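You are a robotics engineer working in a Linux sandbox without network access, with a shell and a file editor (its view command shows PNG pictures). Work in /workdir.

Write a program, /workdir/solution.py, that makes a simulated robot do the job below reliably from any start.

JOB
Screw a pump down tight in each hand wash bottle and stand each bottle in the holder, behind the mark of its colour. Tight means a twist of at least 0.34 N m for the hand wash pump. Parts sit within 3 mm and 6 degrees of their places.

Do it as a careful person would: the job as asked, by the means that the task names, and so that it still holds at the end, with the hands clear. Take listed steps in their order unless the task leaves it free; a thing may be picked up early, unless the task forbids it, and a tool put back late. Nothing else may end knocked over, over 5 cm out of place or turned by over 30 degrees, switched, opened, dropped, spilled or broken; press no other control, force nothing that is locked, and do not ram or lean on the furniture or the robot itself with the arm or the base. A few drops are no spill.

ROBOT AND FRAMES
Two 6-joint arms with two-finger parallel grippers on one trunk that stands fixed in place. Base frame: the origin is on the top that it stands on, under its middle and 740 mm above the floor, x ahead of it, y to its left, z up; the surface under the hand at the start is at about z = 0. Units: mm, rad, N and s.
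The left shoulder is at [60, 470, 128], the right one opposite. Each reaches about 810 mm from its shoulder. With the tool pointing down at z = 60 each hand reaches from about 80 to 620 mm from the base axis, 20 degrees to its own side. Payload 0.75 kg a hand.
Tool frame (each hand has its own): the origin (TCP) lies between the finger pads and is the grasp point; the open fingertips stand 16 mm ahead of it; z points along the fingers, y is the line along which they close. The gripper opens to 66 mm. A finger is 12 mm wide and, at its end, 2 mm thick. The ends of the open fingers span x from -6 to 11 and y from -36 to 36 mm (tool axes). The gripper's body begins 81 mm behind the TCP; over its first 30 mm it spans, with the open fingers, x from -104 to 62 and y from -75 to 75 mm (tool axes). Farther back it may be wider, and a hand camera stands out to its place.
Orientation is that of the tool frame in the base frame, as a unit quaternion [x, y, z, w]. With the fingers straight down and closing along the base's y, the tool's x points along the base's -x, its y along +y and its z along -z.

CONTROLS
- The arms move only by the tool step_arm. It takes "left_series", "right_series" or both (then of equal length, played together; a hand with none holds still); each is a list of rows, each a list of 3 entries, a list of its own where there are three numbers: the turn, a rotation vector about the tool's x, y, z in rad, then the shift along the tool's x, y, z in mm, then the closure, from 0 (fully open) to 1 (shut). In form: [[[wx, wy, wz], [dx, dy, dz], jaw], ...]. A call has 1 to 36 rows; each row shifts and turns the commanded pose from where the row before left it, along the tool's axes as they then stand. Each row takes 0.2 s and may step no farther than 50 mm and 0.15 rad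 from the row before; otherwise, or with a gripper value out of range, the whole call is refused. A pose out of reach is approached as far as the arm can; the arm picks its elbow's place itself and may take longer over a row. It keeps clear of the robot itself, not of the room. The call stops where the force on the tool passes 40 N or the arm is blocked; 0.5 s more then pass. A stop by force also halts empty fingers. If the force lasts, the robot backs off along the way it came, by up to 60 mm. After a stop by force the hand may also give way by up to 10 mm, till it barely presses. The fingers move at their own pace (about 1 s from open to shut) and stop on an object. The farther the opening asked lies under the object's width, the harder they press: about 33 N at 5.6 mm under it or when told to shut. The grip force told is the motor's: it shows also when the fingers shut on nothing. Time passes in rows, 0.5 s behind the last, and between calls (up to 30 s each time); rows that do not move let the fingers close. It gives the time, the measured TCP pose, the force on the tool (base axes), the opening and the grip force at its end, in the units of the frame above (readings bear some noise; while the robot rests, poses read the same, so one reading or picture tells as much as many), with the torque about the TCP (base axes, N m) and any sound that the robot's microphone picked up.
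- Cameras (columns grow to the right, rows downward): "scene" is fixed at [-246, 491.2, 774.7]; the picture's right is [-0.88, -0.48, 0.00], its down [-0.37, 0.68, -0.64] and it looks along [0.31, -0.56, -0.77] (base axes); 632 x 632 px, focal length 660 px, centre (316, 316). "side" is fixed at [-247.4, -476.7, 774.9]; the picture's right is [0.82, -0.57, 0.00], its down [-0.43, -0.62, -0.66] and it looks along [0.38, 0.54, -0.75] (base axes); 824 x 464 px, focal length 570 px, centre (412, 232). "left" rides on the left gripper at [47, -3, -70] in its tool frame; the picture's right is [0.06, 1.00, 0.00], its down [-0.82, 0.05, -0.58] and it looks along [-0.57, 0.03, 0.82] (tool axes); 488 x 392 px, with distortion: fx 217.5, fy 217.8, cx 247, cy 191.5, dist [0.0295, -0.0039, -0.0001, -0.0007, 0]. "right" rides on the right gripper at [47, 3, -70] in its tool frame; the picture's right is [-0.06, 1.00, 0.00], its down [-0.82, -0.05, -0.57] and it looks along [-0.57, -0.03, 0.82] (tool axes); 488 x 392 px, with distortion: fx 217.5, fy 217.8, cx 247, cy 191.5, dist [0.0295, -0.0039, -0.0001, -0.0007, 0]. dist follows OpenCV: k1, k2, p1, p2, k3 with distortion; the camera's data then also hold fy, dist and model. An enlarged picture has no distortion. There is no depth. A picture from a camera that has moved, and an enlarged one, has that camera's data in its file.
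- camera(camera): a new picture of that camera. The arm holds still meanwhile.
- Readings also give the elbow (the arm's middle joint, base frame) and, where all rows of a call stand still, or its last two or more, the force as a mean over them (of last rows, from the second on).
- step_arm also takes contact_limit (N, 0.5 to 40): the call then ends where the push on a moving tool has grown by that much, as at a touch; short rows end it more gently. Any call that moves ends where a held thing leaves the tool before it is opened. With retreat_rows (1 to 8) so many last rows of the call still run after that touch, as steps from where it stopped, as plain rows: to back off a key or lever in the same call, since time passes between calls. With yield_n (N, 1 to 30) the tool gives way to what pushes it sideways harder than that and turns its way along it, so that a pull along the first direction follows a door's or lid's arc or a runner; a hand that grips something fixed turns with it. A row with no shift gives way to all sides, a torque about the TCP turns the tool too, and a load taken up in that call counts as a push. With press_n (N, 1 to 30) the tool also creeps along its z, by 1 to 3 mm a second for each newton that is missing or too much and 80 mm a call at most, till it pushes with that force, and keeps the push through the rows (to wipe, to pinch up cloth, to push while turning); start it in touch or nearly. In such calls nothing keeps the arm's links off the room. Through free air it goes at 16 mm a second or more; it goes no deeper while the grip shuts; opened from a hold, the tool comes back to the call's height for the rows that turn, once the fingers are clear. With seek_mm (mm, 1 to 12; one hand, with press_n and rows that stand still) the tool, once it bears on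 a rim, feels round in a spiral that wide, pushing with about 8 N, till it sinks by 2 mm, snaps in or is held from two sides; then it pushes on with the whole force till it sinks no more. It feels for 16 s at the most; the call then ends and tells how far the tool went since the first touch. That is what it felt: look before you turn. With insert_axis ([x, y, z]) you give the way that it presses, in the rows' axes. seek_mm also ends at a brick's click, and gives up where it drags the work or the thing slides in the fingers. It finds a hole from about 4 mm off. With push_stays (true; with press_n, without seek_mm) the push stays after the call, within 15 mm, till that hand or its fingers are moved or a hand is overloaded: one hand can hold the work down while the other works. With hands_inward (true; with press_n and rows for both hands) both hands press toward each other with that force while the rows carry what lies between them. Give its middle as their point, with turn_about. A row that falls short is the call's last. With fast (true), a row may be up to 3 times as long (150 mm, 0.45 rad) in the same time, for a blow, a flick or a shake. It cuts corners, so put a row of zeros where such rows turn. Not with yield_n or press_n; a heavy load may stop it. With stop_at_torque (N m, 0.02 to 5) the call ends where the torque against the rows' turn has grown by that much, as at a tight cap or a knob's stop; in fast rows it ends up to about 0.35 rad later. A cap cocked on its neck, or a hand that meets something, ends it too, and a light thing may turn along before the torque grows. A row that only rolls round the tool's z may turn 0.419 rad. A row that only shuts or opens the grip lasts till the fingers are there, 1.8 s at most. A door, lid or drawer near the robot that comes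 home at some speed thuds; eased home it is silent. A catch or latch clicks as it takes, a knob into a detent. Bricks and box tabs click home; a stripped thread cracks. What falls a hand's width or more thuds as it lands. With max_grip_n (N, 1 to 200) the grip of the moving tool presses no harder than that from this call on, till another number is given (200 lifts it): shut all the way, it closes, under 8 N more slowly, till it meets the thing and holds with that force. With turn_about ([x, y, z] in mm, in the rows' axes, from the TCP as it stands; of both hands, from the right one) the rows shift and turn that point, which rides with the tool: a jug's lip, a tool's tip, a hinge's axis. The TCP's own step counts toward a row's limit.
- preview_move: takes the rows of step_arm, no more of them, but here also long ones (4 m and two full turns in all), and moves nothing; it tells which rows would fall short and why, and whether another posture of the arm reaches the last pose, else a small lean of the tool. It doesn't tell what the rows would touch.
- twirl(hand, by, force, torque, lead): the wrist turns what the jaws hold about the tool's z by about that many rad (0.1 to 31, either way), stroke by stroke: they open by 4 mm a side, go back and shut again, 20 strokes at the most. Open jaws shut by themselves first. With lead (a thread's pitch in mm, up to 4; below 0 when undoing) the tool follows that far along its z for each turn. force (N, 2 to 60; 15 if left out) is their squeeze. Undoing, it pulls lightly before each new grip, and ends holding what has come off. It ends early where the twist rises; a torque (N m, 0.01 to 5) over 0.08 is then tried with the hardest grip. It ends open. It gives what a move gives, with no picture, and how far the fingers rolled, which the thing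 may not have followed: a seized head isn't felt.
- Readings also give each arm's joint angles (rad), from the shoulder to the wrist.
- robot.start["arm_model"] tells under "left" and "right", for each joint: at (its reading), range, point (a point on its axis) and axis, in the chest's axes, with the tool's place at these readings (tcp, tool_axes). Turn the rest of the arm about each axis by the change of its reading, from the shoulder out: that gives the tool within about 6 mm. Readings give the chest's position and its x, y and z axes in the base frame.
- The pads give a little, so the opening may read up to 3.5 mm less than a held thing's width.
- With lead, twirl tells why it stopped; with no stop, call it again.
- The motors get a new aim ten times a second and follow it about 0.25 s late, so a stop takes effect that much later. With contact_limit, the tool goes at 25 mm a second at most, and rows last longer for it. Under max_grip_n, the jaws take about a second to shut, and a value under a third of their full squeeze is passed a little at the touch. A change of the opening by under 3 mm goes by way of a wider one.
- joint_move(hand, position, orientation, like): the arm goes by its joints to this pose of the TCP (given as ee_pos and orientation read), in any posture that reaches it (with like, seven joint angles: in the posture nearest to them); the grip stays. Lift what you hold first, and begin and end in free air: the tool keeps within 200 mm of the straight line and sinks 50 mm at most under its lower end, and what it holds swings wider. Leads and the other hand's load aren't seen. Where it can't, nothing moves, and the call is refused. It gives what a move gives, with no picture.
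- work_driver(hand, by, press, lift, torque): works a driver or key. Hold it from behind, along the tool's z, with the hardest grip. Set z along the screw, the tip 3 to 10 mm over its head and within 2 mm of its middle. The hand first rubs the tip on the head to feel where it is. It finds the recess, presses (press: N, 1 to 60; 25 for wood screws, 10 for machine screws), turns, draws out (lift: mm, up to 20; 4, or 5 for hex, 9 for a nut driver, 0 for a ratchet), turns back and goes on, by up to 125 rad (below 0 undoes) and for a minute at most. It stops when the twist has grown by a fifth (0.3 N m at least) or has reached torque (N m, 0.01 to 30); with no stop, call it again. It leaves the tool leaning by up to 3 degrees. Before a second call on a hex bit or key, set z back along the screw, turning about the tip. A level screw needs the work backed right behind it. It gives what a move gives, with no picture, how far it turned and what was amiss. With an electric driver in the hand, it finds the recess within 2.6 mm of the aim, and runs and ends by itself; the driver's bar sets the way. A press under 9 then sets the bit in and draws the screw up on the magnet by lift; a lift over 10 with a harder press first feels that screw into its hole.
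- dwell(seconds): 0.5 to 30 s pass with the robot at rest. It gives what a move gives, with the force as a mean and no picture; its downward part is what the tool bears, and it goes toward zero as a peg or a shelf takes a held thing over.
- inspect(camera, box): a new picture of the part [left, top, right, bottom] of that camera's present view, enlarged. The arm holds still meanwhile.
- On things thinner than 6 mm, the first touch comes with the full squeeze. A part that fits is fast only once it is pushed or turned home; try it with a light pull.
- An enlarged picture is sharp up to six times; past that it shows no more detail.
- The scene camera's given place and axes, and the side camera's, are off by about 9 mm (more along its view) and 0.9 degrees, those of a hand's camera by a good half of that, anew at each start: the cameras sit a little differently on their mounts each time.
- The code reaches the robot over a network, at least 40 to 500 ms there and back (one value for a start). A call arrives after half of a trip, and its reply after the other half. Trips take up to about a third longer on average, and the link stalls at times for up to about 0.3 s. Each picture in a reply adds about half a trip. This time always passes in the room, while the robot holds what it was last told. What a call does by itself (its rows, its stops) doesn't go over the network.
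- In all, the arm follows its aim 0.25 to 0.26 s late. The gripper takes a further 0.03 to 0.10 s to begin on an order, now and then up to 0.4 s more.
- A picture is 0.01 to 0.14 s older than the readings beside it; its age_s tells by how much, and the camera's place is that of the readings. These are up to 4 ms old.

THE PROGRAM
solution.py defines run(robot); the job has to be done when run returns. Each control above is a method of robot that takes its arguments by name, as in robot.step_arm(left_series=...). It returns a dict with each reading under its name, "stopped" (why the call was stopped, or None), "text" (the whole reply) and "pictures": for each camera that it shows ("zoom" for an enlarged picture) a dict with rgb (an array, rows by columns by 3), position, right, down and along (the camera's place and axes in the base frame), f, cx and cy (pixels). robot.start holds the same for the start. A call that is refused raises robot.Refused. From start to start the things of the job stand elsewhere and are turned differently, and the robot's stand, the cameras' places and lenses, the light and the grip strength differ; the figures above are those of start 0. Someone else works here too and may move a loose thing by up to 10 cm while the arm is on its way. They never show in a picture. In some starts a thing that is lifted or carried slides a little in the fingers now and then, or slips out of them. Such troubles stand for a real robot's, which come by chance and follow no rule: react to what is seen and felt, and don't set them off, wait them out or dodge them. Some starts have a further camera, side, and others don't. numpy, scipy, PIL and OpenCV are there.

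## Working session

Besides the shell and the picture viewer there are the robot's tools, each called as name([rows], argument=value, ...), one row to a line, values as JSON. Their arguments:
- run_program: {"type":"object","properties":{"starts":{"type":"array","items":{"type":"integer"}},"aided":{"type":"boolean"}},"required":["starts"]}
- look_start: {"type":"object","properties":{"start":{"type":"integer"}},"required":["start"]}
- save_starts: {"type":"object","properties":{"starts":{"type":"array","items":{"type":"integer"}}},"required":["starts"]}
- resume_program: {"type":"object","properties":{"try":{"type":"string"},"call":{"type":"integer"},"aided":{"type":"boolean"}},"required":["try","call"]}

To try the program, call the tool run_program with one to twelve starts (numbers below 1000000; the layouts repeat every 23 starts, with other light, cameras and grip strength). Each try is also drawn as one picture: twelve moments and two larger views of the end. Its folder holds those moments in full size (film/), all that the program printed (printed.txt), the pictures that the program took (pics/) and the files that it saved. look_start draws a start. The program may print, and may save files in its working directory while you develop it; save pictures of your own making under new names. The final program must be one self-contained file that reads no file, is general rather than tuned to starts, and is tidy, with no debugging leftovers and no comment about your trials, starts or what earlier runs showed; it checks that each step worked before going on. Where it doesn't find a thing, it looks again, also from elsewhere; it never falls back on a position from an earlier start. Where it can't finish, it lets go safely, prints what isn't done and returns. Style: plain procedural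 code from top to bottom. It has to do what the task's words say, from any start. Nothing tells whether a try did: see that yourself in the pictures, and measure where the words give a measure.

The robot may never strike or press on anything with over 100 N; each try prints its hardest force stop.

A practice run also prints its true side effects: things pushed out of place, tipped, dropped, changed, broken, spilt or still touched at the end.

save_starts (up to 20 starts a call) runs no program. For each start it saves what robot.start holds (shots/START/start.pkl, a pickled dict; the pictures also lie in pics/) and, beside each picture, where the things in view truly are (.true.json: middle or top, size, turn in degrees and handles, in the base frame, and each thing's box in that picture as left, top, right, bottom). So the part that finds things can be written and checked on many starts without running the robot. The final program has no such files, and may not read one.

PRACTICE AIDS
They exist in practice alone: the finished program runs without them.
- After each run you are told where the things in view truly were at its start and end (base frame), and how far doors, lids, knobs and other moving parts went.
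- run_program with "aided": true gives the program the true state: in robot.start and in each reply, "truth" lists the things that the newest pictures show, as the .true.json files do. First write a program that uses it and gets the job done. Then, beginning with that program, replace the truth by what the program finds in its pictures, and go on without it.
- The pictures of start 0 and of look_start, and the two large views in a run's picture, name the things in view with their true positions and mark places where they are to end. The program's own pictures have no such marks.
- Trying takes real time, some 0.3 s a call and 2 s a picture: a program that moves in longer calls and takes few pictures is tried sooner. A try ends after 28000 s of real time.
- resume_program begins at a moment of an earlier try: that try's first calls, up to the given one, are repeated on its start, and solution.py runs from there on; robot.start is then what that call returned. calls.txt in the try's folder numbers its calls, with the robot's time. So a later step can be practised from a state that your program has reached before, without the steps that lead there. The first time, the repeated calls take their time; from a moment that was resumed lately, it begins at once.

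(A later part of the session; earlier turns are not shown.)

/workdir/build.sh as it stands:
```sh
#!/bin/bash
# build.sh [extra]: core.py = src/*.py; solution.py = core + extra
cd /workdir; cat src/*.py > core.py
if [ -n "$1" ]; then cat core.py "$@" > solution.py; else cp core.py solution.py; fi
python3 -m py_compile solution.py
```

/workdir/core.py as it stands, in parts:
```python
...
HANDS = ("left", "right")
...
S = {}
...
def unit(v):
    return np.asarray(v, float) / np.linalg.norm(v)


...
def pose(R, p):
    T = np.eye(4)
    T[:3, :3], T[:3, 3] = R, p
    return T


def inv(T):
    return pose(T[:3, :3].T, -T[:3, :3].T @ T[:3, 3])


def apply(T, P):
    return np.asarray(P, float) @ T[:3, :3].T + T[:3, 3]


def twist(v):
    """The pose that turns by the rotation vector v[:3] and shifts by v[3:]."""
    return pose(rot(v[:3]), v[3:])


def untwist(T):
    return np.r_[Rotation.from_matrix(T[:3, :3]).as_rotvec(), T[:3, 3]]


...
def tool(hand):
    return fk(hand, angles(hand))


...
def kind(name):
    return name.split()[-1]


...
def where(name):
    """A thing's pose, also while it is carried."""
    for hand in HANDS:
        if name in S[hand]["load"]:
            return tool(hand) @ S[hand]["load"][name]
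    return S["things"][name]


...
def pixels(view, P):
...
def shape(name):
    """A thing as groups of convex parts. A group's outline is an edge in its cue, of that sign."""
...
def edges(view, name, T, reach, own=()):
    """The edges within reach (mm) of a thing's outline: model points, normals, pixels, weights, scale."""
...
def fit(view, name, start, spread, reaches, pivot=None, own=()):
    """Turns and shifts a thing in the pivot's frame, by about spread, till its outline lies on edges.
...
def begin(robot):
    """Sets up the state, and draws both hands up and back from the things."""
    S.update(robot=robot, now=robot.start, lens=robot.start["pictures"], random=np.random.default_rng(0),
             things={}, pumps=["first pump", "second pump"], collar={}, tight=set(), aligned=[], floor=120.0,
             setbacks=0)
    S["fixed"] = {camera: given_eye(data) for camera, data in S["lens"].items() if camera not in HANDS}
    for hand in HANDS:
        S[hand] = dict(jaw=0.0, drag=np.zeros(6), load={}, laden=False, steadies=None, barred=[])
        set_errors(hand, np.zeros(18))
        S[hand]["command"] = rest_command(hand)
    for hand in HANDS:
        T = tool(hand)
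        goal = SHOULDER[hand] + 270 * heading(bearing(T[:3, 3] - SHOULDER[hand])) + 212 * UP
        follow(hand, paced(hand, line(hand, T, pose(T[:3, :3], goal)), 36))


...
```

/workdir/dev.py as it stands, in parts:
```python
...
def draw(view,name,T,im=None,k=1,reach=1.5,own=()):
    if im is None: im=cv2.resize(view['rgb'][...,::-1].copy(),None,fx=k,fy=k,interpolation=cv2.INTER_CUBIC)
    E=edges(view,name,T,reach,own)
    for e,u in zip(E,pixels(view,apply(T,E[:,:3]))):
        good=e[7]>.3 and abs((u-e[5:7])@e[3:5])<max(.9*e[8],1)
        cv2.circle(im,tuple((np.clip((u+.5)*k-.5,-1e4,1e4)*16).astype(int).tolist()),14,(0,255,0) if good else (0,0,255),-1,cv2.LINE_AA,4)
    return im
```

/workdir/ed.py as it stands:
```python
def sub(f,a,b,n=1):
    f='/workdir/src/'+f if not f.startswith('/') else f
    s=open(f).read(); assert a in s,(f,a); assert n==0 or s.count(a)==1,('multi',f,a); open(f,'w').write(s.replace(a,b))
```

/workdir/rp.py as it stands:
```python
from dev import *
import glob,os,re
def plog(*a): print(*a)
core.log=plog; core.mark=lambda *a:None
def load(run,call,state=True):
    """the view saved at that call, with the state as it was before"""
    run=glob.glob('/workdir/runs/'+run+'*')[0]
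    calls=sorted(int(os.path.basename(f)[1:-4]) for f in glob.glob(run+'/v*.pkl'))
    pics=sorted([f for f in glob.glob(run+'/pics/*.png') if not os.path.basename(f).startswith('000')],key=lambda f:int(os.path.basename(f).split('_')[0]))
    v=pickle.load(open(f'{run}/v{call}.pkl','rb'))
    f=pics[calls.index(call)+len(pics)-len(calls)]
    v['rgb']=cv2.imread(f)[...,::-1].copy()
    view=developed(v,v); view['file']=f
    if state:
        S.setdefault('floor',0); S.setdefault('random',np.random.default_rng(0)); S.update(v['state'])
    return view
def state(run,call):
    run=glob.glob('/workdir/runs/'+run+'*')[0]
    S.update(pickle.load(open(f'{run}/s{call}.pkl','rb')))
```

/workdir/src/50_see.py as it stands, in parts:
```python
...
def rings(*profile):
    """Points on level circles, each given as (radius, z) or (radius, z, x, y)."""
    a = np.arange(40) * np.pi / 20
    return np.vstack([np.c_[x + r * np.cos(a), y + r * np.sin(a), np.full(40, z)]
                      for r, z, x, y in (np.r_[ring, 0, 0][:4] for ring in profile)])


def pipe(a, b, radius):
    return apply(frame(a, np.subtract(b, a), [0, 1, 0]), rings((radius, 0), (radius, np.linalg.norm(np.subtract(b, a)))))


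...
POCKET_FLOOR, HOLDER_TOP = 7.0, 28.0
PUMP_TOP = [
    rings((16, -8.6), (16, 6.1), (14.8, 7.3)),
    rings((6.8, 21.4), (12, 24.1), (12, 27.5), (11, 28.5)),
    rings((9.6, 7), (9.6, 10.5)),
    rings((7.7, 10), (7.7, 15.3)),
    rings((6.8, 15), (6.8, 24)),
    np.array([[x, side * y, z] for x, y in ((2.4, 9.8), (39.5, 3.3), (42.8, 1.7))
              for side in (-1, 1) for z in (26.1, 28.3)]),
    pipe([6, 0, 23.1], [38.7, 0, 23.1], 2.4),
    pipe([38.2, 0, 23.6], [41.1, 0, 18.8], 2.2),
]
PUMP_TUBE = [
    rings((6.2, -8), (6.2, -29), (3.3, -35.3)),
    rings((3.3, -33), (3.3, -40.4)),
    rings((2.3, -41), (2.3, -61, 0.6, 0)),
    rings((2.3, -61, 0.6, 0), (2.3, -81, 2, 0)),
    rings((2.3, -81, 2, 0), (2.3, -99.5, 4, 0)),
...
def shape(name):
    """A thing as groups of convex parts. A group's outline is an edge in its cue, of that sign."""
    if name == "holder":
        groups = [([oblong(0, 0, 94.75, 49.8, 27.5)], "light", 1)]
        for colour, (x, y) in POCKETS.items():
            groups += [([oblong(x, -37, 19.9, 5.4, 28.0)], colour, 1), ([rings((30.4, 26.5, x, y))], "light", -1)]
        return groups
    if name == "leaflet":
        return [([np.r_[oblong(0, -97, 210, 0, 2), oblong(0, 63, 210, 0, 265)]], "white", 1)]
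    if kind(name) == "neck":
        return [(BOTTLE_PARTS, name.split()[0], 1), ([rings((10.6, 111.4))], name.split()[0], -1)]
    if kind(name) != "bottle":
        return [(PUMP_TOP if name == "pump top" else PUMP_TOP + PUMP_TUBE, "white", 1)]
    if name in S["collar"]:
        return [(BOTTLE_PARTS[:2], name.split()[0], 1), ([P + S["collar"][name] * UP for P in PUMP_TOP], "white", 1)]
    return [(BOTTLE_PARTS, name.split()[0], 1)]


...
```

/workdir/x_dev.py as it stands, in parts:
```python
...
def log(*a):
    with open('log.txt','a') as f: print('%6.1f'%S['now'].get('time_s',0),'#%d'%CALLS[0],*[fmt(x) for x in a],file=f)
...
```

View /workdir/v/p.png

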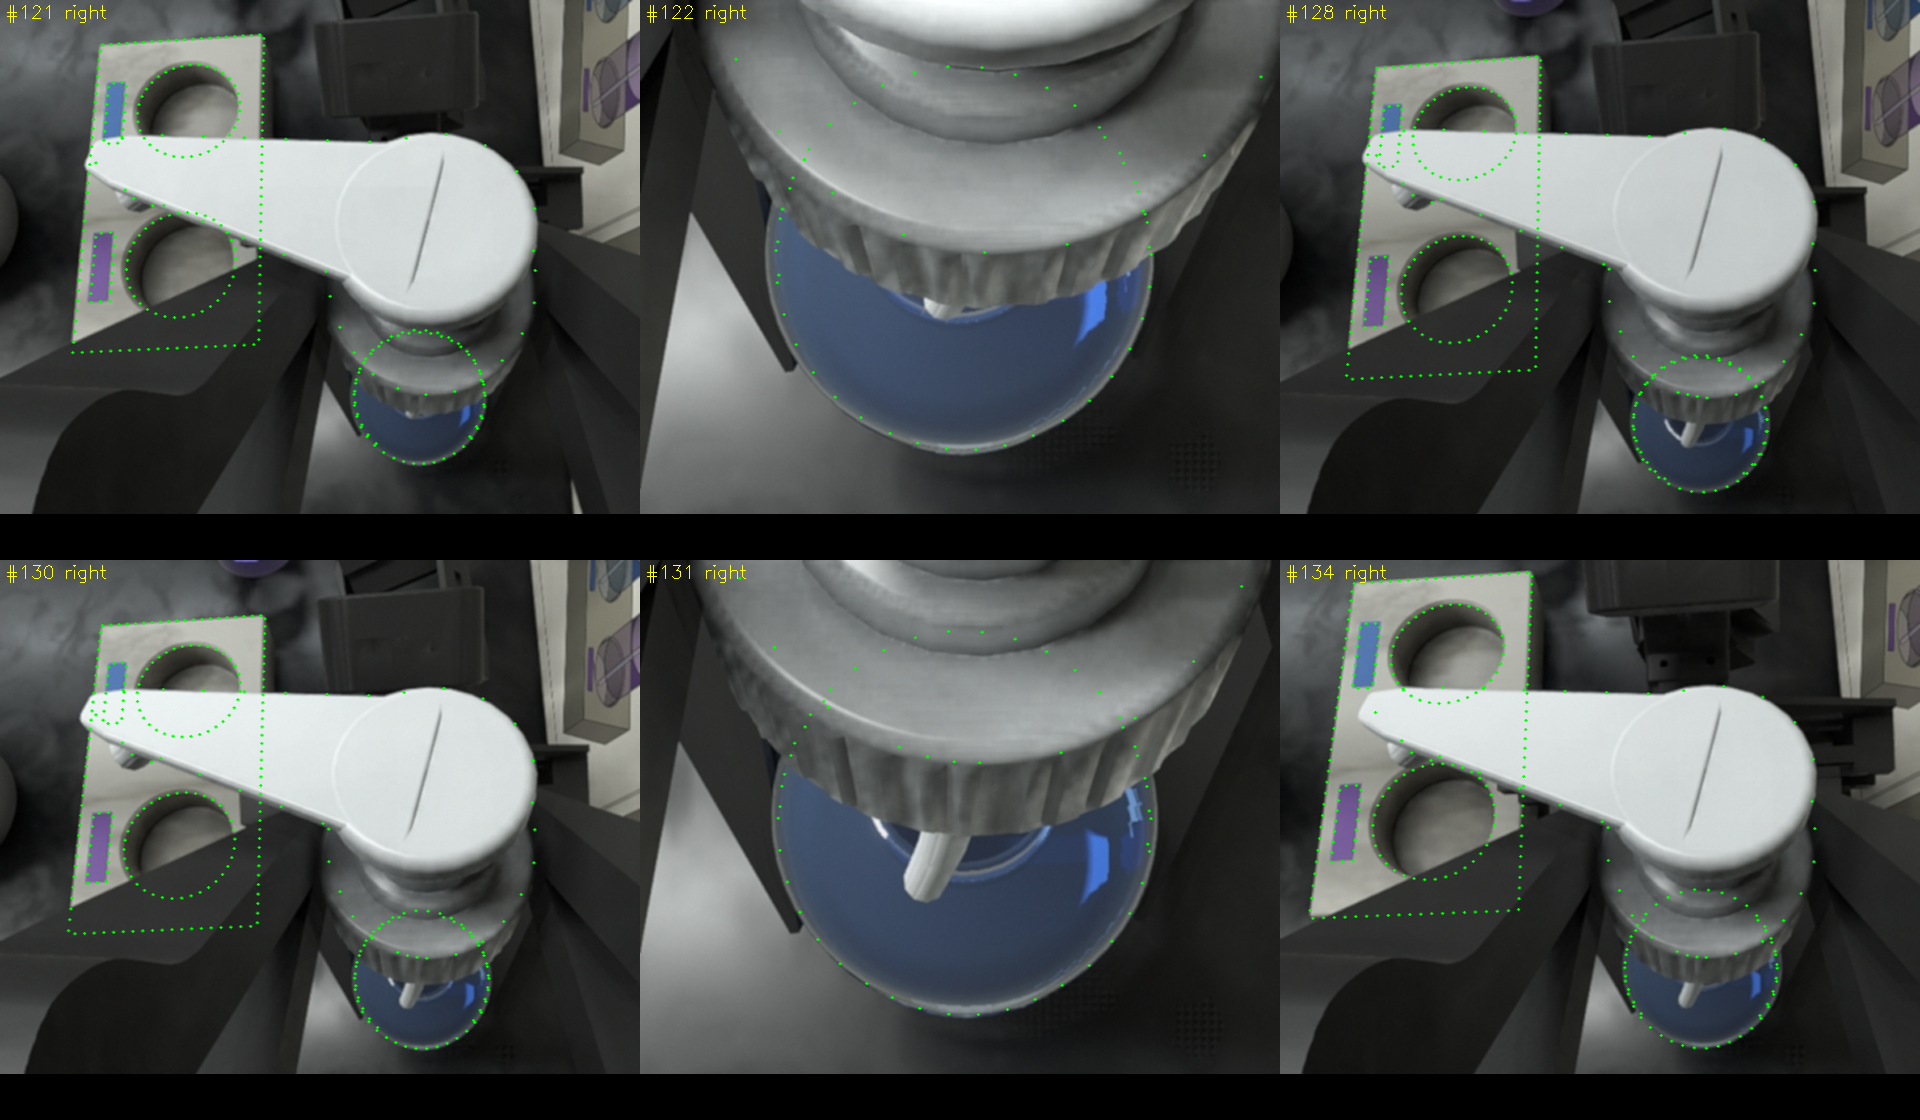

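```bash
cd /workdir && cat > a.py <<'E'
from rp import *
ims=[]
for c in (113,117,121,126,130,134,136):
    v=load('025_start18',c); h='right'; n='first pump'; T=where(n); tl=tool(h)
    print(c,'grip',untwist(inv(tl)@T), 'cam angle off axis %.1f'%np.degrees(np.arccos(unit(v['eye'][:3,3]-T[:3,3])@T[:3,2])))
    piv=pose(tl[:3,:3],apply(T,[0,0,12]))
    for p in (-12,-8,-4,0,4,8):
        T0=piv@twist(np.r_[0,np.radians(p),0,0,0,0])@inv(piv)@T
        r=fit(v,n,T0,[0.04,0.1,0.08,2.5,1,3.5],(3,2,1.5,1.2),tl)
        E=edges(v,n,r[0],1.2); res=((pixels(v,apply(r[0],E[:,:3]))-E[:,5:7])*E[:,3:5]).sum(1)/E[:,8]
        tube=E[:,2]<-35
        print('   start %3d ->'%p,untwist(inv(tl)@r[0]@inv(T)@tl)*[57,57,57,1,1,1],'share %.2f n %d rms %.3f tube %d found %.1f'%(r[1],r[2],np.sqrt(np.average(np.minimum(res**2,.25),weights=E[:,7])),tube.sum(),(E[tube,7]*(abs(res[tube])<.7)).sum()),'tip',apply(r[0],[4,0,-99.5]))
E
python3 a.py
```

```text
113 grip [-1.9   1.39 -1.03  0.35 -0.11  5.37] cam angle off axis 24.9
   start -12 -> [ 0.4  -6.08  0.73 -0.13 -0.49 -2.23] share 0.67 n 96 rms 0.277 tube 20 found 2.0 tip [ 289.89 -131.67  131.65]
   start  -8 -> [ 0.75 -1.59  0.52 -0.32 -0.04  0.5 ] share 0.90 n 94 rms 0.223 tube 15 found 10.0 tip [ 289.76 -121.44  129.95]
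   start  -4 -> [ 0.78 -1.64  0.53 -0.33 -0.04  0.51] share 0.91 n 95 rms 0.225 tube 15 found 10.0 tip [ 289.72 -121.54  129.93]
   start   0 -> [ 0.01 -0.26  0.39 -0.11 -0.01  0.36] share 0.92 n 88 rms 0.245 tube 13 found 12.0 tip [ 290.61 -118.99  130.26]
   start   4 -> [-0.04 -0.29  0.38 -0.12 -0.02  0.37] share 0.93 n 89 rms 0.246 tube 13 found 11.0 tip [ 290.68 -119.02  130.24]
   start   8 -> [ 0.35  6.83 -0.05 -0.11  0.47  5.42] share 0.95 n 73 rms 0.271 tube 3 found 1.0 tip [ 290.49 -102.14  128.97]
117 grip [-1.9   1.38 -1.03  0.2  -0.13  5.74] cam angle off axis 25.2
   start -12 -> [ 1.65  2.33 -1.36 -1.94  0.23  0.17] share 0.89 n 74 rms 0.203 tube 2 found 1.0 tip [ 292.96 -114.19   96.03]
   start  -8 -> [ 1.48  2.34 -1.49 -1.89  0.23  0.11] share 0.91 n 71 rms 0.224 tube 1 found 0.0 tip [ 293.33 -114.14   96.1 ]
   start  -4 -> [ 1.74  2.95 -1.13 -1.9   0.24  0.16] share 0.91 n 70 rms 0.187 tube 1 found 0.0 tip [ 292.47 -113.08   96.21]
   start   0 -> [-0.55  5.59 -2.25 -1.66  1.09  1.11] share 0.88 n 67 rms 0.248 tube 0 found 0.0 tip [ 297.05 -107.05   96.47]
   start   4 -> [ 1.61  8.92 -1.36 -1.61  0.62  3.35] share 0.99 n 67 rms 0.209 tube 0 found 0.0 tip [292.33 -99.63  96.46]
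   start   8 -> [ 1.57  9.04 -1.34 -1.59  0.62  3.33] share 0.99 n 67 rms 0.209 tube 0 found 0.0 tip [292.33 -99.43  96.53]
121 grip [-1.98  1.5  -0.88 -0.66  0.35  9.25] cam angle off axis 17.0
   start -12 -> [ 0.25 -5.2   0.11  0.34 -0.39 -3.46] share 0.96 n 73 rms 0.177 tube 4 found 3.3 tip [ 291.63 -132.44  134.05]
   start  -8 -> [-1.04 -4.47 -0.52  0.25  0.   -2.82] share 0.82 n 71 rms 0.252 tube 3 found 0.9 tip [ 294.51 -130.59  133.48]
   start  -4 -> [-0.26  0.   -0.33  0.16  0.08 -0.31] share 0.98 n 67 rms 0.208 tube 0 found 0.0 tip [ 293.17 -120.47  132.04]
   start   0 -> [-0.33  0.1  -0.32  0.17  0.09 -0.32] share 0.98 n 67 rms 0.207 tube 0 found 0.0 tip [ 293.24 -120.28  132.07]
   start   4 -> [-0.38  0.21 -0.3   0.17  0.09 -0.33] share 0.98 n 67 rms 0.208 tube 0 found 0.0 tip [ 293.27 -120.09  132.09]
   start   8 -> [-0.42  0.31 -0.27  0.17  0.09 -0.33] share 0.98 n 67 rms 0.210 tube 0 found 0.0 tip [ 293.3  -119.9   132.11]
126 grip [-1.99  1.51 -0.89 -0.47  0.5   8.93] cam angle off axis 16.9
   start -12 -> [  1.9  -10.24   0.96   0.71  -0.42  -2.71] share 0.88 n 88 rms 0.241 tube 16 found 10.0 tip [ 288.95 -133.52  111.69]
   start  -8 -> [ 0.9  -8.88  0.93  0.86 -0.39 -2.96] share 0.92 n 85 rms 0.234 tube 11 found 11.0 tip [ 290.22 -131.03  111.7 ]
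   start  -4 -> [ 0.12 -1.71  0.32  0.54  0.22  1.34] share 0.96 n 70 rms 0.238 tube 2 found 2.0 tip [ 292.53 -114.61  108.64]
   start   0 -> [ 0.1  -1.7   0.33  0.53  0.22  1.35] share 0.96 n 70 rms 0.238 tube 2 found 2.0 tip [ 292.56 -114.58  108.63]
   start   4 -> [ 0.13 -1.65  0.36  0.52  0.22  1.35] share 0.96 n 70 rms 0.239 tube 2 found 2.0 tip [ 292.47 -114.49  108.63]
   start   8 -> [-0.3   2.39 -0.14  2.25 -0.4  -2.2 ] share 0.88 n 77 rms 0.259 tube 0 found 0.0 tip [ 293.04 -108.59  112.98]
130 grip [-1.96  1.49 -0.91 -0.27  0.79 10.46] cam angle off axis 19.3
   start -12 -> [ 1.05 -7.52  0.7   0.54 -0.62 -4.41] share 0.92 n 86 rms 0.233 tube 14 found 11.0 tip [ 288.51 -135.24  133.79]
   start  -8 -> [ 0.96 -7.4   0.71  0.54 -0.62 -4.42] share 0.92 n 86 rms 0.231 tube 13 found 11.0 tip [ 288.6  -135.01  133.78]
   start  -4 -> [ 0.14 -1.28 -0.32 -0.15  0.12  0.29] share 0.90 n 73 rms 0.213 tube 4 found 1.0 tip [ 291.51 -120.34  130.22]
   start   0 -> [-0.18 -0.13  0.01 -0.08  0.07  0.13] share 0.93 n 71 rms 0.228 tube 3 found 2.0 tip [ 291.39 -118.24  130.53]
   start   4 -> [-0.08  0.01  0.06 -0.04  0.02  0.03] share 0.93 n 70 rms 0.243 tube 2 found 2.0 tip [ 291.13 -118.03  130.66]
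   start   8 -> [ 0.1   0.05  0.33 -0.16  0.02  0.21] share 0.93 n 73 rms 0.251 tube 3 found 2.0 tip [ 290.54 -117.9   130.47]
134 grip [-1.96  1.48 -0.91 -0.37  0.89 10.59] cam angle off axis 19.4
   start -12 -> [-0.24 -7.19 -0.19  0.46 -0.3  -3.65] share 0.76 n 84 rms 0.260 tube 14 found 0.0 tip [ 292.15 -134.07  101.87]
   start  -8 -> [ 1.03 -7.09  0.69  0.43 -0.51 -4.12] share 0.90 n 83 rms 0.258 tube 13 found 11.8 tip [ 289.14 -134.37  102.24]
   start  -4 -> [ 0.19 -1.26 -0.52 -0.09  0.08  0.24] share 0.93 n 70 rms 0.216 tube 1 found 1.0 tip [ 292.08 -120.35   99.07]
   start   0 -> [ 0.79 -0.53 -0.21  0.08 -0.05 -0.12] share 0.96 n 68 rms 0.242 tube 0 found 0.0 tip [ 290.71 -119.21   99.56]
   start   4 -> [ 0.71 -0.31 -0.18  0.09 -0.06 -0.16] share 0.96 n 69 rms 0.243 tube 0 found 0.0 tip [ 290.76 -118.81   99.63]
   start   8 -> [ 0.66 -0.15 -0.15  0.1  -0.06 -0.19] share 0.96 n 68 rms 0.243 tube 0 found 0.0 tip [ 290.77 -118.53   99.68]
136 grip [-1.95  1.48 -0.91 -0.39  0.69 10.46] cam angle off axis 19.9
   start -12 -> [  0.37 -18.19   2.03   3.67  -0.6   -4.56] share 0.93 n 111 rms 0.262 tube 28 found 26.4 tip [ 286.53 -153.16   59.41]
   start  -8 -> [  0.04 -17.29   2.07   3.57  -0.6   -4.51] share 0.91 n 107 rms 0.285 tube 30 found 20.0 tip [ 286.84 -151.51   58.9 ]
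   start  -4 -> [-0.15 -1.22  0.69  2.96 -0.15  0.27] share 0.75 n 73 rms 0.306 tube 0 found 0.0 tip [ 289.62 -118.37   53.  ]
   start   0 -> [ 0.    1.26  0.79  2.86 -0.05  1.59] share 0.87 n 73 rms 0.316 tube 0 found 0.0 tip [ 289.39 -112.79   52.5 ]
   start   4 -> [-0.1   1.65  0.8   2.92 -0.04  1.44] share 0.83 n 73 rms 0.308 tube 0 found 0.0 tip [ 289.51 -112.14   52.71]
   start   8 -> [-0.9   8.69  2.78  0.57  0.22  1.57] share 0.35 n 69 rms 0.371 tube 0 found 0.0 tip [ 288.47 -100.4    53.23]
```

```bash
cd /workdir && cat > a.py <<'E'
from rp import *
ims=[]
for c,ps in ((117,(-4,4)),(130,(-8,0))):
    v=load('025_start18',c); h='right'; n='first pump'; T=where(n); tl=tool(h)
    piv=pose(tl[:3,:3],apply(T,[0,0,12]))
    for p in ps:
        T0=piv@twist(np.r_[0,np.radians(p),0,0,0,0])@inv(piv)@T
        r=fit(v,n,T0,[0.04,0.1,0.08,2.5,1,3.5],(3,2,1.5,1.2),tl)
        im=draw(v,n,r[0],k=900/v['rgb'].shape[1]); ims.append(im[100:700])
cv2.imwrite('v/p.png',np.vstack([np.hstack(ims[:2]),np.hstack(ims[2:])]))
E
python3 a.py
```

```text
(no output)
```

View /workdir/v/p.png

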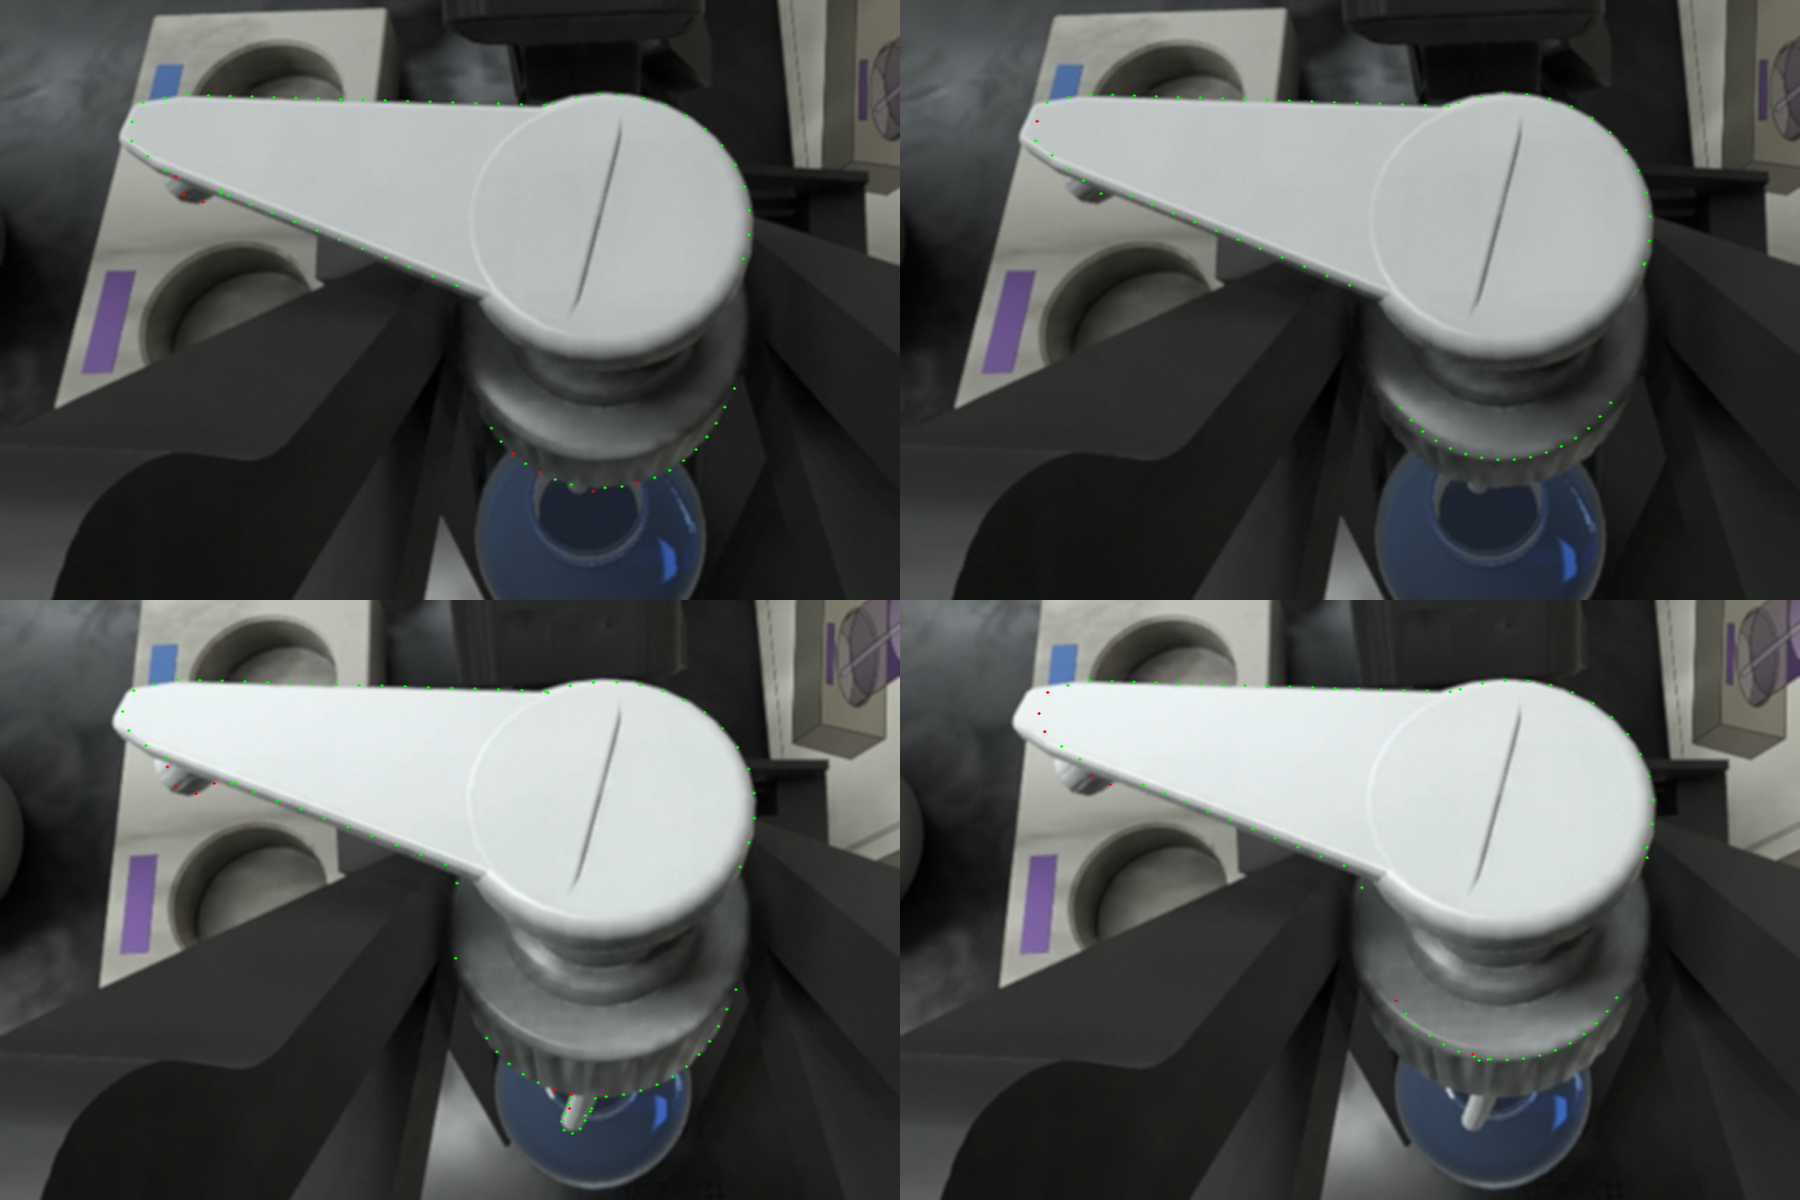

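```bash
cd /workdir && cat > a.py <<'E'
from ed import sub
sub('50_see.py','''PUMP_TOP = [
    rings((16, -8.6), (16, 6.1), (14.8, 7.3)),
    rings((6.8, 21.4), (12, 24.1), (12, 27.5), (11, 28.5)),
    rings((9.6, 7), (9.6, 10.5)),
    rings((7.7, 10), (7.7, 15.3)),
    rings((6.8, 15), (6.8, 24)),
    np.array([[x, side * y, z] for x, y in ((2.4, 9.8), (39.5, 3.3), (42.8, 1.7))
              for side in (-1, 1) for z in (26.1, 28.3)]),
    pipe([6, 0, 23.1], [38.7, 0, 23.1], 2.4),
    pipe([38.2, 0, 23.6], [41.1, 0, 18.8], 2.2),
]
''','''PUMP_COLLAR = [
    rings((16, -8.6), (16, 6.1), (14.8, 7.3)),
    rings((9.6, 7), (9.6, 10.5)),
    rings((7.7, 10), (7.7, 15.3)),
    rings((6.8, 15), (6.8, 24)),
]
PUMP_HEAD = [
    rings((6.8, 21.4), (12, 24.1), (12, 27.5), (11, 28.5)),
    np.array([[x, side * y, z] for x, y in ((2.4, 9.8), (39.5, 3.3), (42.8, 1.7))
              for side in (-1, 1) for z in (26.1, 28.3)]),
    pipe([6, 0, 23.1], [38.7, 0, 23.1], 2.4),
    pipe([38.2, 0, 23.6], [41.1, 0, 18.8], 2.2),
]
PUMP_TOP = PUMP_COLLAR + PUMP_HEAD
''')
sub('50_see.py','''    if kind(name) != "bottle":
''','''    if name == "pump from above":
        return [(parts, "white", 1) for parts in (PUMP_COLLAR + PUMP_TUBE, [rings((15.7, 6.6))], PUMP_HEAD)]
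    if kind(name) != "bottle":
''')
E
python3 a.py; ./build.sh; cat > held.py <<'E'
from rp import *
def cases(runs):
    for d in sorted(sum([glob.glob('/workdir/runs/%s_*'%r) for r in runs],[])):
        f=d+'/log.txt' if os.path.exists(d+'/log.txt') else d+'/printed.txt'
        for l in open(f):
            m=re.search(r'#(\d+) in hand (\w+ pump) \[([^\]]*)\] \[([^\]]*)\] ([\d.]+)',l)
            if m: yield os.path.basename(d)+'/',int(m.group(1)),m.group(2),np.array(m.group(3).split(),float),float(m.group(4).split()[2]),float(m.group(5))
def get(run,c,n):
    v=load(run,c)
    for h in HANDS: S[h].setdefault('barred',[])
    return v,v['camera'],where(n)
E
cat > a.py <<'E'
from held import *
C=list(cases(['021','022','025'])); print(len(C))
for run,c,n,d,z,sh in C[int(sys.argv[1])::2]:
    v,h,T=get(run,c,n); tl=tool(h)
    if unit(v['eye'][:3,3]-T[:3,3])@T[:3,2]<.75: continue
    piv=pose(tl[:3,:3],apply(T,[0,0,22])); R=[]
    for p in (0,-9,9,-4.5,4.5):
        T0=piv@twist(np.r_[0,np.radians(p),0,0,0,0])@inv(piv)@T
        r=fit(v,'pump from above',T0,[0.04,0.1,0.08,2.5,1,3.5],(3,2,1.5,1.2),tl,[n])
        R.append((untwist(inv(tl)@r[0]@inv(T)@tl)[1]*57,r[1],r[2]))
    b=max(R,key=lambda r:r[1]*r[2]); o=[r for r in R if abs(r[0]-b[0])>3]
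    print(run,c,'z %.0f old %.1f %.2f | new %.1f %.2f %d'%(z,d[1],sh,*b),'| other',['%.1f %.2f %d'%r for r in sorted(o,key=lambda r:-r[1]*r[2])[:1]],'DIFF' if abs(b[0]-d[1])>2 else '',flush=True)
E
export OPENBLAS_NUM_THREADS=1; (python3 a.py 0 > p1.out & python3 a.py 1 > p2.out; wait); cat p1.out p2.out | sort -k1,1 -k2,2n | cut -c1-120
```

```text
355
355Traceback (most recent call last):
Traceback (most recent call last):
  File "/workdir/a.py", line 4, in <module>
    v,h,T=get(run,c,n); tl=tool(h)
          ~~~^^^^^^^^^
  File "/workdir/held.py", line 9, in get
    v=load(run,c)
  File "/workdir/rp.py", line 10, in load
    v=pickle.load(open(f'{run}/v{call}.pkl','rb'))
                  ~~~~^^^^^^^^^^^^^^^^^^^^^^^^^^^
NotADirectoryError: [Errno 20] Not a directory: '/workdir/runs/021_start10/v582.pkl/v89.pkl'
  File "/workdir/a.py", line 4, in <module>
    v,h,T=get(run,c,n); tl=tool(h)
          ~~~^^^^^^^^^
  File "/workdir/held.py", line 9, in get
    v=load(run,c)
  File "/workdir/rp.py", line 10, in load
    v=pickle.load(open(f'{run}/v{call}.pkl','rb'))
                  ~~~~^^^^^^^^^^^^^^^^^^^^^^^^^^^
NotADirectoryError: [Errno 20] Not a directory: '/workdir/runs/021_start10/v582.pkl/v87.pkl'
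```

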